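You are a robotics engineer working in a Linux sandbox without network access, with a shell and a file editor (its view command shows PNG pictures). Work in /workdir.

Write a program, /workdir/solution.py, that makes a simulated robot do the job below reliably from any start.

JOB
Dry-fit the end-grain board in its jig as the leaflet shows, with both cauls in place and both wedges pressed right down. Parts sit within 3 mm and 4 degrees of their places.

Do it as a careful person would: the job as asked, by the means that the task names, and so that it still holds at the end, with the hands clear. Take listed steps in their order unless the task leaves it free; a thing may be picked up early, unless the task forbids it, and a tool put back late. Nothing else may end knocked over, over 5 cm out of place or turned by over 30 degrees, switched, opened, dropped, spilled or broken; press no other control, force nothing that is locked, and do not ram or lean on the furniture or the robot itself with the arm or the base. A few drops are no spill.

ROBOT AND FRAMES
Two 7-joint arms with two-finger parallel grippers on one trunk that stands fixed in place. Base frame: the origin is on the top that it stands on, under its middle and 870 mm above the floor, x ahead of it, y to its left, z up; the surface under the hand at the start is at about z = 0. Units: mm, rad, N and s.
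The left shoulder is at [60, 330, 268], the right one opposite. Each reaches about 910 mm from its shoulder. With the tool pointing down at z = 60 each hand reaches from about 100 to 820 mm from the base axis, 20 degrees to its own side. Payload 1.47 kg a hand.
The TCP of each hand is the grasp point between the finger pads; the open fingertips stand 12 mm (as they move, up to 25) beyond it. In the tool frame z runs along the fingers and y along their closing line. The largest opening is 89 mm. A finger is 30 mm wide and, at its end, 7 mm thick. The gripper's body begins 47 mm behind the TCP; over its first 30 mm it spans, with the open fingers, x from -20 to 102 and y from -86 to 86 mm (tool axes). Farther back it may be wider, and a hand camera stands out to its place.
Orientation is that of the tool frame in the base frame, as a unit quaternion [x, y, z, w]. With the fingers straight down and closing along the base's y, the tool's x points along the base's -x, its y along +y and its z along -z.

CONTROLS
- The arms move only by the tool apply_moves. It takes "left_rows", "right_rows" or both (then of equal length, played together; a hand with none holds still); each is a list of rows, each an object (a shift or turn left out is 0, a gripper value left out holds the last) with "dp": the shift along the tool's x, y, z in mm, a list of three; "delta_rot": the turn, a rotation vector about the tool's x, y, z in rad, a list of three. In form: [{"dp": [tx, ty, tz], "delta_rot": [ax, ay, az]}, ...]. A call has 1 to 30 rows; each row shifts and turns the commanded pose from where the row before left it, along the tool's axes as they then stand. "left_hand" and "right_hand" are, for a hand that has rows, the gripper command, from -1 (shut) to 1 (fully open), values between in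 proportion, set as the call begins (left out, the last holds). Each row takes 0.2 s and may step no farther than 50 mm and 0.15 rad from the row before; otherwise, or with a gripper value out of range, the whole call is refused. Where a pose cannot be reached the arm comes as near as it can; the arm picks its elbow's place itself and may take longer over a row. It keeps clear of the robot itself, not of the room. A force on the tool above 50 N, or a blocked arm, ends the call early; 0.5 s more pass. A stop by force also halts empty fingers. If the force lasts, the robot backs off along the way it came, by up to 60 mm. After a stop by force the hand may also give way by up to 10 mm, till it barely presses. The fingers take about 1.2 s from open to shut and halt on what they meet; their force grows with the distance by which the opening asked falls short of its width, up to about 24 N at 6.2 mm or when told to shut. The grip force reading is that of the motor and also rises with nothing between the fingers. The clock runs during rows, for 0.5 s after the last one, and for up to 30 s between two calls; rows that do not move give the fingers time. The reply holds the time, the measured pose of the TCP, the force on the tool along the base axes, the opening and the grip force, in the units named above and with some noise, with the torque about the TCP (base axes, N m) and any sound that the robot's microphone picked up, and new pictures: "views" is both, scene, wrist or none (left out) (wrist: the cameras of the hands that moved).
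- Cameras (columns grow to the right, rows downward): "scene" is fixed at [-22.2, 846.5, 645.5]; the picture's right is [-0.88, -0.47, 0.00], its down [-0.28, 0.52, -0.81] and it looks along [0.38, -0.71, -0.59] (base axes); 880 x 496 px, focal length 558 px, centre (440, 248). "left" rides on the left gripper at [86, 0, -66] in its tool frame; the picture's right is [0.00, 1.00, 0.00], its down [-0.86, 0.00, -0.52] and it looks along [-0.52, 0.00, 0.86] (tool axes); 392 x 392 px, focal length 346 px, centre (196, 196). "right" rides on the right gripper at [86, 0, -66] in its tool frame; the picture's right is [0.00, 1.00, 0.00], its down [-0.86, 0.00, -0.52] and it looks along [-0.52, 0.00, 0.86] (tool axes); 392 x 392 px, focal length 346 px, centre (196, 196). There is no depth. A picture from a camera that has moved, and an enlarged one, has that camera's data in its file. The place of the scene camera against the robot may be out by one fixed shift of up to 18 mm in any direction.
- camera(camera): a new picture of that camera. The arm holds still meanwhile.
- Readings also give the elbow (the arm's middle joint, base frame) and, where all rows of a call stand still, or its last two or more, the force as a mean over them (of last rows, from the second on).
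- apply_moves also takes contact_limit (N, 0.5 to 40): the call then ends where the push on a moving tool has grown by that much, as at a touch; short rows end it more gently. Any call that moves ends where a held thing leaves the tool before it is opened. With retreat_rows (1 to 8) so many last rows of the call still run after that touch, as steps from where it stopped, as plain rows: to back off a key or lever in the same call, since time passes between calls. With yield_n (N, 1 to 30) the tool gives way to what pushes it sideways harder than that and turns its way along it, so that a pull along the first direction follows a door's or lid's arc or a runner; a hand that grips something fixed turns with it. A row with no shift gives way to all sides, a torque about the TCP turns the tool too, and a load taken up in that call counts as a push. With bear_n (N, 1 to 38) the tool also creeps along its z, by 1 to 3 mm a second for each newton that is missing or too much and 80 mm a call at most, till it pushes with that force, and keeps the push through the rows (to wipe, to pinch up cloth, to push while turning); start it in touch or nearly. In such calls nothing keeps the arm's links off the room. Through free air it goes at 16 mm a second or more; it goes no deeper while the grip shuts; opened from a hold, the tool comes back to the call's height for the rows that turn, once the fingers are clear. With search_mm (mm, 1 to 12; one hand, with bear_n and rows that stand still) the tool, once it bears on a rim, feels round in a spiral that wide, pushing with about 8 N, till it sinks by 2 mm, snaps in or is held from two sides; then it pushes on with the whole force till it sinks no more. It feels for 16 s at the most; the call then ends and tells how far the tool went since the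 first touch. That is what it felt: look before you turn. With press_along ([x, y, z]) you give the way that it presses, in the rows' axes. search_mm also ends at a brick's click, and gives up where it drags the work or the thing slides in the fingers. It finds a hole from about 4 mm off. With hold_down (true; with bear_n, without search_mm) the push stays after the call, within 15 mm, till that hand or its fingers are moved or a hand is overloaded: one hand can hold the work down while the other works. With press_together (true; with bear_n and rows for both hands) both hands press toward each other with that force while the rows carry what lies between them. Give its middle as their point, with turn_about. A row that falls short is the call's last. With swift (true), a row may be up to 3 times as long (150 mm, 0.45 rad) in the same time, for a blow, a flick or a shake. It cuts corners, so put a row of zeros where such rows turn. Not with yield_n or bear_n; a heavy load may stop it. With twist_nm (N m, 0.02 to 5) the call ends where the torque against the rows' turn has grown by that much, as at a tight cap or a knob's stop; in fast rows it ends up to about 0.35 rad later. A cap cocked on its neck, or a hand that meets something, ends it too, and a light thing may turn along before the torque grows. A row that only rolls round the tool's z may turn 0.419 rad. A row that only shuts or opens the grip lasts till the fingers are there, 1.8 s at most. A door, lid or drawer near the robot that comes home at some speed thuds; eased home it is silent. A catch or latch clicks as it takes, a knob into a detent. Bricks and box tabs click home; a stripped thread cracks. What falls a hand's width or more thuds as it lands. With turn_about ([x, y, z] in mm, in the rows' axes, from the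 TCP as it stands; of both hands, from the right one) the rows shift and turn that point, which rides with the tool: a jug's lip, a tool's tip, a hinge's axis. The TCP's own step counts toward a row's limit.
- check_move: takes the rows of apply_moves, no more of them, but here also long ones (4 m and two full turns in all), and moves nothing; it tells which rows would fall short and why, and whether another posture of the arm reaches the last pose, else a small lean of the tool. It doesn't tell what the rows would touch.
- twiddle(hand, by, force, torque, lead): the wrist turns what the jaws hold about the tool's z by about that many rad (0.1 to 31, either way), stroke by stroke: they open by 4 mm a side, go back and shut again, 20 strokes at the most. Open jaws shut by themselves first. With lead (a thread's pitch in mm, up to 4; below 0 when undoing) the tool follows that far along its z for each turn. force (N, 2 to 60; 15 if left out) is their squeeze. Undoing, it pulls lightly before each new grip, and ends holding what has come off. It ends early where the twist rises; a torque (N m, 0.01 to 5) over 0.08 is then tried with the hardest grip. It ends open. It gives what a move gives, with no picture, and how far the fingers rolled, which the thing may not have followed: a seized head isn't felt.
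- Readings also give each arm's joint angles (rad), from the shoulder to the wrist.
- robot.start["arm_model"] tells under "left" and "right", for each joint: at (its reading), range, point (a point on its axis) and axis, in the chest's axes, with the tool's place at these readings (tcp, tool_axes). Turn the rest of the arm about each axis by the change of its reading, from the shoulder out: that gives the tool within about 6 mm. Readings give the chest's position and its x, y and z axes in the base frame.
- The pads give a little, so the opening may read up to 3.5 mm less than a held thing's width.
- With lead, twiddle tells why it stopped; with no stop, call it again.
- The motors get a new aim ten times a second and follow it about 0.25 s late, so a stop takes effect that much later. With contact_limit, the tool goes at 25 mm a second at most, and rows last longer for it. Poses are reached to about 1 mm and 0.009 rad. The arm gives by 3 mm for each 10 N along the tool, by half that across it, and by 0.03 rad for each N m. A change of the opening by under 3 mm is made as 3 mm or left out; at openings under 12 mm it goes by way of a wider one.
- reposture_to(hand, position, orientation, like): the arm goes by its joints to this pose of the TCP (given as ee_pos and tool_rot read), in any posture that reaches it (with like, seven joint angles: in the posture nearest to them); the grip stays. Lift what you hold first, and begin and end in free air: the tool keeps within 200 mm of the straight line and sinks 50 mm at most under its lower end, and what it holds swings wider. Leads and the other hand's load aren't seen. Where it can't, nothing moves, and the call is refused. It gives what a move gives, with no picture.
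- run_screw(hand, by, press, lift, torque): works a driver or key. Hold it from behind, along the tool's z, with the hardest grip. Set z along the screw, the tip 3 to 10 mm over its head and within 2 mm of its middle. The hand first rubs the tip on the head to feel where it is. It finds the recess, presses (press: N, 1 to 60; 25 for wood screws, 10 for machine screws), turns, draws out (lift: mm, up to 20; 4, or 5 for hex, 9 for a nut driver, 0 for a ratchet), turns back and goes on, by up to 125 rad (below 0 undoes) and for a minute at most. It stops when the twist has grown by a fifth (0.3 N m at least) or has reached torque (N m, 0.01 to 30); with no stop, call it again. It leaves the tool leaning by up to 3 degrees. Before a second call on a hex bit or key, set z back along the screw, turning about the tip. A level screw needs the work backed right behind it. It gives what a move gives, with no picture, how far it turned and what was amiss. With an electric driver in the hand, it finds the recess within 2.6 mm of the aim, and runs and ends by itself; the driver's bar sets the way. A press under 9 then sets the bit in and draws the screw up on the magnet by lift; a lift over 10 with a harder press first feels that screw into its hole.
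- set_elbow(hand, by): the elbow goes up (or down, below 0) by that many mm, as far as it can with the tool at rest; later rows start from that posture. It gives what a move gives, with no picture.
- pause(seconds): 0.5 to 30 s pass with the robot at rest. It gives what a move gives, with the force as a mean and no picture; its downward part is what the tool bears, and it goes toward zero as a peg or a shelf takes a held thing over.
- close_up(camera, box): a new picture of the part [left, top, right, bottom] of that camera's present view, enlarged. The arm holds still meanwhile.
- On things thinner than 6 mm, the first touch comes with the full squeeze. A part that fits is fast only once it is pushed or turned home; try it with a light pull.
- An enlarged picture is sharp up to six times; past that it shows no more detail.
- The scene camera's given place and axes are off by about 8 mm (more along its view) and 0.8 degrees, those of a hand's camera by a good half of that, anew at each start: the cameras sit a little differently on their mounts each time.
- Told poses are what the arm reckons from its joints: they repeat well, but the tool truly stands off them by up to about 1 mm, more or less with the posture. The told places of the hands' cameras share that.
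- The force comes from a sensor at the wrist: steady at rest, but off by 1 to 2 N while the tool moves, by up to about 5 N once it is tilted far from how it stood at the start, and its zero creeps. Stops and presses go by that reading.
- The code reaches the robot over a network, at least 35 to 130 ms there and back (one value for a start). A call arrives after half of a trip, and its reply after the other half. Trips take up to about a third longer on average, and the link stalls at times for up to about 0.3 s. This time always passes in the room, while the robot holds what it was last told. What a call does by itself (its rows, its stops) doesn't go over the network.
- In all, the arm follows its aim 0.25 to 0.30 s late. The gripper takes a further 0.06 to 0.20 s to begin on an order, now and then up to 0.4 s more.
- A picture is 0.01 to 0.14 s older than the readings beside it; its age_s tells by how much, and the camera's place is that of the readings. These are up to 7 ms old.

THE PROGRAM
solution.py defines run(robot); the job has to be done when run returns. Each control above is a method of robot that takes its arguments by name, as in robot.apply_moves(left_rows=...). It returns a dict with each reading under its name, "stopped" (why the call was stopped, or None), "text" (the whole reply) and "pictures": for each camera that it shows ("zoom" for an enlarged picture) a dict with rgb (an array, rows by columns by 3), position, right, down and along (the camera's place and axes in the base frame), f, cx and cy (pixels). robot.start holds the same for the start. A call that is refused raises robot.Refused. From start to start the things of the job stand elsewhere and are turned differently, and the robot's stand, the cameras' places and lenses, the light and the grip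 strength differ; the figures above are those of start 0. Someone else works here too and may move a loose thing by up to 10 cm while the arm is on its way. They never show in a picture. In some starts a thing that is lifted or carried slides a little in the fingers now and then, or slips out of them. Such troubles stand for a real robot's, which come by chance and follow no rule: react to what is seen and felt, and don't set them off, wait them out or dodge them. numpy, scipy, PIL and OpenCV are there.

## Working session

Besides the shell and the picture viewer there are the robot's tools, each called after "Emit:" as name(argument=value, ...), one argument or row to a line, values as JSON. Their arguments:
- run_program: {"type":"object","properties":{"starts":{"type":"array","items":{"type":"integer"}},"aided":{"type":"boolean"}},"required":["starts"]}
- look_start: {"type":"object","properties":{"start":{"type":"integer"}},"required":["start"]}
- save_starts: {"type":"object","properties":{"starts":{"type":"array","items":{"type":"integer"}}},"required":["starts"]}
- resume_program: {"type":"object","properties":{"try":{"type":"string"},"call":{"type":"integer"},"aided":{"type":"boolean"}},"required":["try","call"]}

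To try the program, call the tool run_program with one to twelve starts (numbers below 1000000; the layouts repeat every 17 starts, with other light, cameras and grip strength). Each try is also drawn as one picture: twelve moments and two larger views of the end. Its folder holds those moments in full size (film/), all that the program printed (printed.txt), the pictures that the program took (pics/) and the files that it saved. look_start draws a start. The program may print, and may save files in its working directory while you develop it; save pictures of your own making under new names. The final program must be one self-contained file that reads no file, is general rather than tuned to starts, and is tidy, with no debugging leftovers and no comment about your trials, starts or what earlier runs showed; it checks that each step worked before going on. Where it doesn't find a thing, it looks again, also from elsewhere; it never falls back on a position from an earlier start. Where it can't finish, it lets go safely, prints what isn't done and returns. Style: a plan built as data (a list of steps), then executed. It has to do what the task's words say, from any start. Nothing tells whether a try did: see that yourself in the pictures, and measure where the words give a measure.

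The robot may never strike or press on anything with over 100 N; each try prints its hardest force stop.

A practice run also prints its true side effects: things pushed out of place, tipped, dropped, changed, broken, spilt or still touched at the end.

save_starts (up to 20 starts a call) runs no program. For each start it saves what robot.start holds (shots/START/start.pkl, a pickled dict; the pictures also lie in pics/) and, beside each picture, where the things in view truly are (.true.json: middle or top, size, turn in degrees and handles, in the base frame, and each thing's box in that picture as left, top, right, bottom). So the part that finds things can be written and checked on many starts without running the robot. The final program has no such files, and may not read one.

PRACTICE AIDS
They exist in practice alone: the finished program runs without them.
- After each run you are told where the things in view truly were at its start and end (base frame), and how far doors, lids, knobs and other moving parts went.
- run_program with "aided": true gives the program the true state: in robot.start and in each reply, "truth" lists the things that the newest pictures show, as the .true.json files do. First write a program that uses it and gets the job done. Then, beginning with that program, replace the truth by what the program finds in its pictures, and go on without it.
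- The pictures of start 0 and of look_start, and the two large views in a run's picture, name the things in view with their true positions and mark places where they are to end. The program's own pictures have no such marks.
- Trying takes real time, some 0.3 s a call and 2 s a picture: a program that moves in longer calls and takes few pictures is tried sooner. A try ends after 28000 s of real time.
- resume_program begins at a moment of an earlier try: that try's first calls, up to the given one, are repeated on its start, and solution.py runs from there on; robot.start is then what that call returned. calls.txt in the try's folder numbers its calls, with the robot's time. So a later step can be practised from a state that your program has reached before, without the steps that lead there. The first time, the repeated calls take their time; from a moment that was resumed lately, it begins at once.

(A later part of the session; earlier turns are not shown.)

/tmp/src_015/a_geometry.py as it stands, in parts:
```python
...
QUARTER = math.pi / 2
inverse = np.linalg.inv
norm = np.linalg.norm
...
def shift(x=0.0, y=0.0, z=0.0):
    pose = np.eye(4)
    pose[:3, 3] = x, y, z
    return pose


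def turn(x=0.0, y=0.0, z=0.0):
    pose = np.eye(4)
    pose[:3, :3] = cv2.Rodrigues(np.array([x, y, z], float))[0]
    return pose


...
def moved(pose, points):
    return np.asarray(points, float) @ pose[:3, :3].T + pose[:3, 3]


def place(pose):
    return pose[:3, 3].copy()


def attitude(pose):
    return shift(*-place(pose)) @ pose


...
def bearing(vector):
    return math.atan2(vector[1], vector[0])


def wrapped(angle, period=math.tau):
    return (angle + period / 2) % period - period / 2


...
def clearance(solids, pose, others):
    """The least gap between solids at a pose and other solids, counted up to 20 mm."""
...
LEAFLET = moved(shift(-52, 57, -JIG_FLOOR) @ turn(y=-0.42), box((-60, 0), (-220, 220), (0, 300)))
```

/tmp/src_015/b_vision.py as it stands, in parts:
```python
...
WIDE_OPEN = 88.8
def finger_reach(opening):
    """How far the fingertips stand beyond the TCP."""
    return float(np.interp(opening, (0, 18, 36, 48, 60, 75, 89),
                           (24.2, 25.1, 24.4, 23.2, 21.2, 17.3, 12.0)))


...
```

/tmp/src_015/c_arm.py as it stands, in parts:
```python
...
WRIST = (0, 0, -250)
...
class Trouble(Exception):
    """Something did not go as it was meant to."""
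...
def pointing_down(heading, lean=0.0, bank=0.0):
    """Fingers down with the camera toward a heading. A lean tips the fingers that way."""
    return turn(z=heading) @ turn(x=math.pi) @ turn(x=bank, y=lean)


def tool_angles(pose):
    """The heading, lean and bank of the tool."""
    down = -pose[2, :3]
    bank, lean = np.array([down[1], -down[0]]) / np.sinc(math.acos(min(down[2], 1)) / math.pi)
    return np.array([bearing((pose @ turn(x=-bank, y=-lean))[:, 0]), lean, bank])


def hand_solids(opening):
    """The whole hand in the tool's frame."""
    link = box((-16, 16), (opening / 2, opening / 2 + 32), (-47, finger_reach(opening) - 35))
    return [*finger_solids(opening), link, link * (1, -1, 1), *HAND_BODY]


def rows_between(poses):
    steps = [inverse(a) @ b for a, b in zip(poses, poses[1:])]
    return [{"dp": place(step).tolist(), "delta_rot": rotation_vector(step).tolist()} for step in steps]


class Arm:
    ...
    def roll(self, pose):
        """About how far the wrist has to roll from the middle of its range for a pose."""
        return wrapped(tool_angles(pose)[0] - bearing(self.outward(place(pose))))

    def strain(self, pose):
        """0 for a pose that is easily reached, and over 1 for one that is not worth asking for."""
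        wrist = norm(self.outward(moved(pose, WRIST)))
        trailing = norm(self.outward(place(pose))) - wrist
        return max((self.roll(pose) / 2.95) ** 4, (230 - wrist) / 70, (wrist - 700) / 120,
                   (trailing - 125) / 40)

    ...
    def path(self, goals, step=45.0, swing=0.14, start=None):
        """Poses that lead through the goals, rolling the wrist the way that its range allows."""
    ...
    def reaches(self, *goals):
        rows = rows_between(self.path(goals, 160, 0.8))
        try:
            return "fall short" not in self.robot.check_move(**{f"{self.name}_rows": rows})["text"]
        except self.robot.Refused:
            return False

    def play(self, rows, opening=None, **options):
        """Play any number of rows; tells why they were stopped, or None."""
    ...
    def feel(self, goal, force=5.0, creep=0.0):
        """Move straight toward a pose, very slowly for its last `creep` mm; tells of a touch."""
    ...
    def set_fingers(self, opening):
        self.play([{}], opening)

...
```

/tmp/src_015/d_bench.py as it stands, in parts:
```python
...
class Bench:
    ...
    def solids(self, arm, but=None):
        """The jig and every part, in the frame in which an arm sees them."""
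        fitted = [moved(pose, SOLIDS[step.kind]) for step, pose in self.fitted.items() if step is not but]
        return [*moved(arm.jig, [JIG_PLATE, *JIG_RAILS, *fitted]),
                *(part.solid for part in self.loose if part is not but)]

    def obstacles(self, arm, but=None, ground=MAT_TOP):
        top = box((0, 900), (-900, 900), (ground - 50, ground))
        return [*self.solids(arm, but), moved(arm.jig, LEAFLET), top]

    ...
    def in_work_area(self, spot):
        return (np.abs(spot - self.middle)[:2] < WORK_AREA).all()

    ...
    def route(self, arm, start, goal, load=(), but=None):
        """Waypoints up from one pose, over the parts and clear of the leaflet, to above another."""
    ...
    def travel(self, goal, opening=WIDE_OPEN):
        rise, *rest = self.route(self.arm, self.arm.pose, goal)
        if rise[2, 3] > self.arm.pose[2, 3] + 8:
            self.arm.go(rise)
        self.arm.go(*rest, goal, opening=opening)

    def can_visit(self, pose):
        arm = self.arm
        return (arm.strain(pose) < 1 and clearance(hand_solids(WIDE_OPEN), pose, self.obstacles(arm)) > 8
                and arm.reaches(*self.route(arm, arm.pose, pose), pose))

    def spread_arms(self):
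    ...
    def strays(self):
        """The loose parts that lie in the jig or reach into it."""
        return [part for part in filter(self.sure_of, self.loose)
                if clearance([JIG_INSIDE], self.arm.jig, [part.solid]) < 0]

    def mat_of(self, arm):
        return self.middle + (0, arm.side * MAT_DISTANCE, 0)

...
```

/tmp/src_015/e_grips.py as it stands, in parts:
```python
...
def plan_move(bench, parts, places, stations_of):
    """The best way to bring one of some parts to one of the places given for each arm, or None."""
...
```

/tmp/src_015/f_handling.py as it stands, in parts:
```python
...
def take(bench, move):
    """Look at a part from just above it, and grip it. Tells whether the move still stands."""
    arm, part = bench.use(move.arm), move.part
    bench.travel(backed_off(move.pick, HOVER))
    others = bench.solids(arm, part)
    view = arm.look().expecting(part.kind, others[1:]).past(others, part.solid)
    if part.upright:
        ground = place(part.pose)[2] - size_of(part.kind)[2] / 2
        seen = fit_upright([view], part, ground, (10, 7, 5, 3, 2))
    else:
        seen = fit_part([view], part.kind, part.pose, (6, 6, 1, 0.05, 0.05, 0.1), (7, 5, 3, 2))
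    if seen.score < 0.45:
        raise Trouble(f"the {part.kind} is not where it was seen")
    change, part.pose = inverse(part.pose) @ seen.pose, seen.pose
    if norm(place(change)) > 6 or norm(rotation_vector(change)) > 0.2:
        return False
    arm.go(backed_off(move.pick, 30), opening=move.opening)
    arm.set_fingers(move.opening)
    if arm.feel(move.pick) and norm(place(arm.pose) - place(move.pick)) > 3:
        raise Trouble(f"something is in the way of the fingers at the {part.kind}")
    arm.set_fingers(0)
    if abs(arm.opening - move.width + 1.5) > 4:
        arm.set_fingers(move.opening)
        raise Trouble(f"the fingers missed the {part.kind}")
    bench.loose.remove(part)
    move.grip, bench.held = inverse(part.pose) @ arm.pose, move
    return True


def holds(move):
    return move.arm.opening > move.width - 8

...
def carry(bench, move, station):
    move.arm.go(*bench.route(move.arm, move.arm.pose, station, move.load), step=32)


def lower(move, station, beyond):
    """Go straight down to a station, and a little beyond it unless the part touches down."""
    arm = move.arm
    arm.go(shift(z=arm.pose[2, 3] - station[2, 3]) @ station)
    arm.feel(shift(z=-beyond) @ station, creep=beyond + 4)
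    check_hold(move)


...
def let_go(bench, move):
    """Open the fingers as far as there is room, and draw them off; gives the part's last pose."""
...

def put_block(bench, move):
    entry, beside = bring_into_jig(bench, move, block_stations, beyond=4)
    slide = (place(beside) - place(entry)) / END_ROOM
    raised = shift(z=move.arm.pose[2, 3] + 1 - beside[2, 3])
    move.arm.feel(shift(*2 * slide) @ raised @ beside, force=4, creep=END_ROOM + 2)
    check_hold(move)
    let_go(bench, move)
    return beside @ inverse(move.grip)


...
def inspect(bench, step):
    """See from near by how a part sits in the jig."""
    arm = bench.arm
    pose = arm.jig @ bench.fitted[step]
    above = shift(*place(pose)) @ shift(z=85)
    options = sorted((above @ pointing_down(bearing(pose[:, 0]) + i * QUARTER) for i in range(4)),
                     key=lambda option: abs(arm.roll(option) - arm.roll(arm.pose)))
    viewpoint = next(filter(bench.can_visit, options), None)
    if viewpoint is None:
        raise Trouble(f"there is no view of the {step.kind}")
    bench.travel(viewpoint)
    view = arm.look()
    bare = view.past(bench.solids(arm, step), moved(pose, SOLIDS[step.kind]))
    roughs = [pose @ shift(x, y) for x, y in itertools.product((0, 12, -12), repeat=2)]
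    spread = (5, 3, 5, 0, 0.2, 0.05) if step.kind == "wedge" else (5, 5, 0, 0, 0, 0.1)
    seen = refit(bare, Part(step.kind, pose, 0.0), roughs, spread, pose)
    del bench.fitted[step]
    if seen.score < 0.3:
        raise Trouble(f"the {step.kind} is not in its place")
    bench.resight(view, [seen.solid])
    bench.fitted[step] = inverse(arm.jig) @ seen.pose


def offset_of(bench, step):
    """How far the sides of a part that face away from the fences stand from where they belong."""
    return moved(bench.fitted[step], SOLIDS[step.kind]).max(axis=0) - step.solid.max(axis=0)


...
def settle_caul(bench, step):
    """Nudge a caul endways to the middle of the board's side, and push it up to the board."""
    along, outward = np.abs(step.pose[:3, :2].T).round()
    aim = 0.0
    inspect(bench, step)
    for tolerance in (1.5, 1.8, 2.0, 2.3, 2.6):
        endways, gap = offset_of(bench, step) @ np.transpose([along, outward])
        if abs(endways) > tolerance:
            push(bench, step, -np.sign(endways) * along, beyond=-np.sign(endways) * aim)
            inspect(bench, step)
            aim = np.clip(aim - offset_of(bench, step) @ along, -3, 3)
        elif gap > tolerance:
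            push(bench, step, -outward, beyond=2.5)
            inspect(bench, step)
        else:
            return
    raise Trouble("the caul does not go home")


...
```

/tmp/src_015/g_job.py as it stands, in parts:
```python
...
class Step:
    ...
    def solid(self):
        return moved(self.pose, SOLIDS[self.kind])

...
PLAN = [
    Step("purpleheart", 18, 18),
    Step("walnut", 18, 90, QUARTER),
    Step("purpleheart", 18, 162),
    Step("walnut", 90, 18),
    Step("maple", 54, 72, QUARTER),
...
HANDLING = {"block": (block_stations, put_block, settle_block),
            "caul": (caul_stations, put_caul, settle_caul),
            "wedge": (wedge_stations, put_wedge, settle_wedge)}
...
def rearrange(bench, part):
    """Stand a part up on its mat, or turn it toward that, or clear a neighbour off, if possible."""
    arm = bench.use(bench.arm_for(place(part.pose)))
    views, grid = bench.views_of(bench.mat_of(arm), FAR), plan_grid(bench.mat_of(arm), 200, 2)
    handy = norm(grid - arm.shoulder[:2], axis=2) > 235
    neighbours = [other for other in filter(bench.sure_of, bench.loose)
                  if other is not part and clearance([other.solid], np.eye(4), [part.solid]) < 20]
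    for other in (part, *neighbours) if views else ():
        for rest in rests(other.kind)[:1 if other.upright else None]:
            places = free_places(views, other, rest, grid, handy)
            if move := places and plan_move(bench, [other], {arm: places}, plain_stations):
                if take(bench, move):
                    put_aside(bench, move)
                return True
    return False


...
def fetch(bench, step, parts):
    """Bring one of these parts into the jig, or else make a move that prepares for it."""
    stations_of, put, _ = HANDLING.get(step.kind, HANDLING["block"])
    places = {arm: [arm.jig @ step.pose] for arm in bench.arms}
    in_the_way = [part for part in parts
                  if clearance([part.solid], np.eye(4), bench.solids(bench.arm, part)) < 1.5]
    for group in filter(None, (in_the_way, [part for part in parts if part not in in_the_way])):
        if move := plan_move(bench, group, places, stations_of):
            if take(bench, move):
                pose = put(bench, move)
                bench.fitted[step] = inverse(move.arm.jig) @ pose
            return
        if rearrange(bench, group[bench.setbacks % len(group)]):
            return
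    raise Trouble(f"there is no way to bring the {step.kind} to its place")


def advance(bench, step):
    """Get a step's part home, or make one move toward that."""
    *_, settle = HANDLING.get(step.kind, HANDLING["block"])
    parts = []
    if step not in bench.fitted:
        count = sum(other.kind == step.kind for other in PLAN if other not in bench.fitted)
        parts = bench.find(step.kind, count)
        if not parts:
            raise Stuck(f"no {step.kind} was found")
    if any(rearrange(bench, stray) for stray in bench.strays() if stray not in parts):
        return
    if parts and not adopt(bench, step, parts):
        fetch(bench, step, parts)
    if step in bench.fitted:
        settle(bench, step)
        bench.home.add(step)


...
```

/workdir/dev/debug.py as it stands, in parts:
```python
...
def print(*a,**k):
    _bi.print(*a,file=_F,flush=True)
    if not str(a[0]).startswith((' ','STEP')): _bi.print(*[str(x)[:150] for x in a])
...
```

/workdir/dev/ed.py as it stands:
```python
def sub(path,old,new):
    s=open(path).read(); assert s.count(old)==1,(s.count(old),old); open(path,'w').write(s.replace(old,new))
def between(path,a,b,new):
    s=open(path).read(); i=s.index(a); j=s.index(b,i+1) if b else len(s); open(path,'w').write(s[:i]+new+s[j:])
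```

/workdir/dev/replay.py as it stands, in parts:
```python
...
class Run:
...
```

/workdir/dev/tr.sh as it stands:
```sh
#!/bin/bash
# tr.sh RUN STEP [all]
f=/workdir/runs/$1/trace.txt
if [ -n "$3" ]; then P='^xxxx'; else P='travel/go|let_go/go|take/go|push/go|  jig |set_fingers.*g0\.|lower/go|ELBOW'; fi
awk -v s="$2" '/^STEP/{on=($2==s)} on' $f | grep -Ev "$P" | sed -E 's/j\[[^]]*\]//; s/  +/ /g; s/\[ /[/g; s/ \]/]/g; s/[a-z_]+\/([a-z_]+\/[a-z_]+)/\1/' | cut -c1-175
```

```bash
cd /workdir && export OMP_NUM_THREADS=1 OPENBLAS_NUM_THREADS=1 && cat > dev/t15.py <<'E'
from replay import *
import collections
res=collections.defaultdict(list)
for d in sorted(sum((glob.glob(f'runs/{p}_*') for p in sys.argv[1:]),[])):
    R=Run(d); Y=min((-42,8,58,108,158),key=lambda y:abs(y-R.jig['right'][1,3])); J=shift(417,Y,20)@turn(z=math.pi)
    for n,e,t,j in re.findall(r'@(\d+) inspect: caul \[(.*?)\].*? true \[(.*?)\].*\n  jig \[(.*?)\]',R.txt):
        n=int(n); cam=R.pics[n][1]; e=np.array(e.split(),float); t=np.array(eval(t)); j=np.array(j.split(),float)
        est=moved(inverse(shift(*j)@attitude(R.jig[cam])),e); tr=moved(inverse(J),t); k=int(tr[0]>150)
        h=round(math.degrees(bearing(-np.array(R.pics[n][2]['along'])))/90)*90%360
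        res['right caul' if k==0 else 'bottom caul',h].append((est-tr)[k])
    res['yaw',0].append(math.degrees(wrapped(bearing(R.jig['right'][:,0])-math.pi)))
for k in sorted(res): print(k,len(res[k]),'mean %.2f sd %.2f'%(np.mean(res[k]),np.std(res[k])),np.round(res[k],1))
E
python3 dev/t15.py 014 015
```

```text
('bottom caul', 0) 4 mean -0.38 sd 0.31 [-0.8 -0.1 -0.  -0.6]
('bottom caul', 90) 31 mean -0.80 sd 0.74 [-1.3  0.7 -0.7 -0.4 -1.6 -0.5 -0.7 -1.5 -0.7 -2.  -2.1 -1.8 -0.1 -0.6 -0.8 -0.8 -1.  -1.4  0.1 -0.6 -0.2  0.   0.5 -0.9 -0.1  0.3 -2.  -1.1 -0.8 -1.2 -1.8]
('right caul', 0) 33 mean -0.17 sd 0.59 [-0.4  0.3  0.9  0.6 -1.3 -0.3 -0.1 -0.2  0.1 -0.  -0.2 -0.5  0.  -0.5 -0.5 -1.3  0.1  0.  -0.2  0.1 -0.2 -0.8 -1.2  1.1  1.3 -0.2 -0.1 -0.4  0.2  0.1 -0.9 -0.7 -0.1]
('right caul', 90) 11 mean -0.49 sd 0.40 [-1.  -0.1 -0.4 -0.7 -0.1 -0.8 -0.9  0.  -1.  -0.5  0.1]
('right caul', 180) 4 mean 0.77 sd 0.56 [-0.1  1.4  0.7  1.1]
('yaw', 0) 24 mean -0.15 sd 0.17 [-0.1 -0.1 -0.3 -0.4 -0.2 -0.3  0.1  0.  -0.1 -0.1 -0.2 -0.4 -0.1 -0.2 -0.2 -0.4 -0.2 -0.1  0.   0.3 -0.2  0.  -0.1 -0.4]
```

```bash
cd /workdir && dev/tr.sh 015_start17 5 | grep -v "^ \(waln\|purp\|mapl\|pada\)" | head -14; dev/tr.sh 015_start17 7 | grep -E "STEP|plan|take:|check|lower/feel" | cut -c1-170
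```

```text
STEP 5 cherry call 168 t279
 plan cpu 0.0 left cher [266.6 355.1 23.] y82.9 t0 s0.92 grip [-0. 0. 22.4] w36/56 pick [-97.1 -0. -0.] put [308.8 103.8 34.1] [0.2 -0. -0.]
 @171 take: cher [266. 354.8 23.] y83.2 t0 s0.98 | true [266.0, 355.0, 23.0] y-97.0 t0 err [-0. -0.2 0.]
 .174 t288 take/feel l n8 [266.3 355.1 46.] F[-0.1 -0.3 0.2] w56.4 g0.0 
 .175 t289 take/set_fingers l n1 [266.3 355.1 46.] F[-0.2 -0.4 0.2] w36.0 g28.0 
 .176 t292 carry/go l n16 [285. 198. 101.5] F[0.1 -0.1 -0.1] w0.0 g9.9 row 10 (left hand): the held thing left the tool 
Looking again: stopped in row 10 (left hand): the held thing left the tool; the commanded pose is now the measured one
 @185 scan [285. 198. 101.5] 290 cpu 1.8
 cher [266.5 207.3 18.4] y165.4 t90 s0.92 | true [266.0, 207.0, 18.0] y-15.0 t90 err [0.5 0.3 0.4]
 @195 review: mapl [363.6 86.7 34.1] y-88.5 t0 s0.96 | true [363.0, 86.0, 34.0] y90.0 t0 err [0.6 0.7 0.1]
 @195 review: waln [399.9 69.1 34.1] y-89.6 t0 s0.96 | true [399.0, 68.0, 34.0] y90.0 t0 err [0.9 1.1 0.1]
 @195 review: waln [327.1 140.5 34.1] y-180.0 t0 s0.95 | true [327.0, 140.0, 34.0] y0.0 t0 err [0.1 0.5 0.1]
 @195 review: purp [400.4 -2.4 34.1] y179.8 t0 s0.97 | true [399.0, -4.0, 34.0] y-90.0 t0 err [1.4 1.6 0.1]
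 @195 review: purp [399.4 140.8 34.1] y-179.5 t0 s0.96 | true [399.0, 140.0, 34.0] y0.0 t0 err [0.4 0.8 0.1]
STEP 7 cherry call 247 t397
 plan cpu 0.8 None
 plan cpu 0.8 None
 plan cpu 0.8 None
 plan cpu 0.1 left cher [266.5 207.3 18.4] y165.4 t90 s0.92 grip [-0. -20.1 -7.] w72/86 pick [-104.6 0. 0.] put [291.8 422.7 27.] [30. 0. 0.]
 @259 take: cher [265.7 207.3 18.5] y164.7 t89 s0.93 | true [266.0, 207.0, 18.0] y-15.0 t90 err [-0.3 0.3 0.5]
 .266 t430 lower/feel l n26 [285.4 417.7 48.5] F[-0.3 -0.3 0.6] w71.9 g27.5 row 17 (left hand): TOUCH 
STEP 7 cherry call 268 t433
 plan cpu 1.2 None
 plan cpu 1.2 None
 plan cpu 0.1 left cher [291.8 422.7 27.] y-60.0 t90 s1.00 grip [-12.3 23.4 -0.] w28/48 pick [120. -29.8 -0.] put [365.8 402.7 45.] [60. 60.2 0.]
 @281 take: cher [291.2 422.4 26.8] y-60.2 t90 s0.99 | true [291.0, 421.0, 27.0] y120.0 t90 err [0.2 1.4 -0.2]
 .288 t466 lower/feel l n30 [354.4 382.3 58.1] F[-0.3 -0.3 0.5] w28.1 g27.9 row 19 (left hand): TOUCH 
STEP 7 cherry call 290 t469
 plan cpu 0.8 None
 .291 check left hand would fall short: row 2 (row 2: joint 4 at its end (1 is at the shoulder); short by 29.0 mm and 0.244 rad; another posture of the arm reache
 plan cpu 0.2 left cher [365.8 402.7 45.] y150.0 t90 s1.00 grip [-41.2 0. -19.1] w36/56 pick [150. -29.8 -0.] put [287.8 422.7 23.] [90. 60.2 -0.]
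 @304 take: cher [366.4 404. 44.3] y172.4 t91 s0.99 | true [366.0, 403.0, 45.0] y29.0 t90 err [0.4 1. -0.7]
 .311 t499 lower/feel l n30 [288.6 381. 43.1] F[0. 0.9 10.] w36.0 g28.4 row 20 (left hand): TOUCH 
STEP 7 cherry call 313 t502
 plan cpu 0.0 left cher [287.8 422.7 23.] y90.0 t0 s1.00 grip [0. 0. 22.4] w36/56 pick [90. 0. -0.] put [345.4 32.3 34.1] [0.2 0. -0.]
 @317 take: cher [288.7 421.7 23.] y90.3 t0 s0.98 | true [288.0, 421.0, 23.0] y-90.0 t180 err [0.7 0.7 0.]
 .325 t521 lower/feel l n16 [338. 12.1 55.7] F[-0.4 0.3 0.8] w36.0 g28.2 row 16 (left hand): TOUCH 
```

```bash
cd /workdir && cat > /tmp/e4.py <<'E'
import sys; sys.path.insert(0,'/workdir/dev')
from ed import *
F='src/f_handling.py';G='src/g_job.py'
sub(F,'''    options = sorted((above @ pointing_down(bearing(pose[:, 0]) + i * QUARTER) for i in range(4)),
                     key=lambda option: abs(arm.roll(option) - arm.roll(arm.pose)))
''','''    options = [above @ pointing_down(bearing(pose[:, 0]) + i * QUARTER) for i in range(4)]
    options.sort(key=lambda option: abs(arm.roll(option) - arm.roll(arm.pose)))
    if step.kind == "caul":    # its ends are best measured from its side
        options.sort(key=lambda option: abs(option[:, 0] @ pose[:, 0]) > 0.5)
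''')
sub(F,"(1.5, 1.8, 2.0, 2.3, 2.6)","(1.3, 1.4, 1.6, 1.8, 2.0, 2.3, 2.6)")
sub(F,"aim = np.clip(aim - offset_of(bench, step) @ along, -3, 3)","aim = np.clip(aim - 0.6 * offset_of(bench, step) @ along, -3, 3)")
sub(F,"        elif gap > tolerance:","        elif gap > max(tolerance, 1.6):")
sub(F,'''def put_block(''','''def drag(bench, part):
    """With the shut fingers on its top, draw a part that cannot be gripped toward more room."""
    arm, heights = bench.arm, part.solid[:, 2]
    beside = [solid for solid in bench.solids(arm, part) if solid[:, 2].max() > heights.min() + 4]
    variety = np.random.default_rng(bench.setbacks)
    ways = [shift(30 * math.cos(angle), 30 * math.sin(angle)) for angle in variety.uniform(0, math.tau, 12)]
    way = max(ways, key=lambda way: clearance([part.solid], way, [*beside, moved(arm.jig, LEAFLET)])
              - norm(place(way @ part.pose) - bench.mat_of(arm)) / 10)
    top = shift(*place(part.pose)[:2], heights.max() + 5)
    hands = [top @ pointing_down(heading, lean) @ shift(z=-finger_reach(0))
             for lean in GRIP_LEANS for heading in np.arange(0, math.tau, 0.5)]
    start = next((hand for hand in hands if arm.strain(hand) < 0.6 and bench.can_visit(hand, 1, part)), None)
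    if start is None:
        return
    bench.travel(start, opening=0)
    arm.set_fingers(0)
    if arm.feel(shift(z=-np.ptp(heights)) @ start, force=3):
        arm.play(rows_between(arm.path([way @ arm.pose], step=3)), bear_n=5)
    arm.play(rows_between(arm.path([shift(z=40) @ arm.pose])))


def put_block(''')
sub('src/d_bench.py','''    def can_visit(self, pose):
        arm = self.arm
        return (arm.strain(pose) < 1 and clearance(hand_solids(WIDE_OPEN), pose, self.obstacles(arm)) > 8
                and arm.reaches(*self.route(arm, arm.pose, pose), pose))
''','''    def can_visit(self, pose, room=8, but=None):
        arm = self.arm
        return (arm.strain(pose) < 1
                and clearance(hand_solids(WIDE_OPEN), pose, self.obstacles(arm, but)) > room
                and arm.reaches(*self.route(arm, arm.pose, pose), pose))
''')
sub(G,'''    """Stand a part up on its mat, or turn it toward that, or clear a neighbour off, if possible."""''','''    """Stand a part up on its mat, or turn it toward that, or else make room around it."""''')
sub(G,'''                return True
    return False


def adopt''','''                return
    drag(bench, part)
    raise Trouble(f"the {part.kind} could not be gripped as it lay")


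def adopt''')
between(G,"    for group in filter(None","def advance",'''    parts = in_the_way or parts
    move = plan_move(bench, parts, places, stations_of)
    if move is None:
        rearrange(bench, parts[bench.setbacks % len(parts)])
    elif take(bench, move):
        pose = put(bench, move)
        bench.fitted[step] = inverse(move.arm.jig) @ pose


''')
sub(G,'''    if any(rearrange(bench, stray) for stray in bench.strays() if stray not in parts):
        return
''','''    if strays := [stray for stray in bench.strays() if stray not in parts]:
        rearrange(bench, strays[0])
        return
''')
E
python3 /tmp/e4.py && cat > dev/awkward.py <<'E'

# ===== practice fixture: set parts down gently in awkward poses, to exercise the recovery
_fetch=fetch; _tried=set(); _rng=None
def fetch(bench, step, parts):
    global _rng
    _rng=_rng or np.random.default_rng(int(abs(bench.arm.jig[0,3])*1e6)%100000)
    first=step not in _tried; _tried.add(step)
    if not first or _rng.random()>(0.9 if step.kind in('caul','wedge') else 0.3): return _fetch(bench,step,parts)
    move=plan_move(bench,parts,{a:[a.jig@step.pose] for a in bench.arms},HANDLING.get(step.kind,HANDLING['block'])[0])
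    if not move or not take(bench,move): return
    arm=move.arm; obs=bench.obstacles(arm); hand=hand_solids(move.width+24)
    bank0=_rng.choice([0,0.65,0.65]) if step.kind in('caul','wedge') else _rng.choice([0,0,0.5,0.95])
    dlean=_rng.choice([0,0,0.9]) if step.kind in('wedge','purpleheart','padauk') and not bank0 else 0
    for i in range(400):
        spot=place(move.pick)+_rng.uniform(0.1,1.05)*(place(move.goal)-place(move.pick))+_rng.normal(0,15,3)
        h=_rng.uniform(0,math.tau); b=bank0*_rng.choice([-1,1])*(i<300)
        pose=shift(*spot[:2],140)@pointing_down(h,tool_angles(move.pick)[1]+dlean*(i<300),b)
        if arm.strain(pose)>0.4 or clearance(hand+move.load,pose,obs)<10: continue
        while clearance(hand+move.load,shift(z=-2)@pose,obs)>1.5: pose=shift(z=-2)@pose
        if clearance(move.load,shift(z=-12)@pose,obs)>0 or not bench.in_work_area(moved(pose,WRIST)): continue
        if arm.reaches(*bench.route(arm,arm.pose,pose,move.load),pose): break
    else: raise Trouble('fixture: no place')
    carry(bench,move,pose); lower(move,pose,0); let_go(bench,move)
    raise Trouble(f'FIXTURE {PLAN.index(step)}')
E
./build.sh debug awkward
```

```text
(no output)
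```

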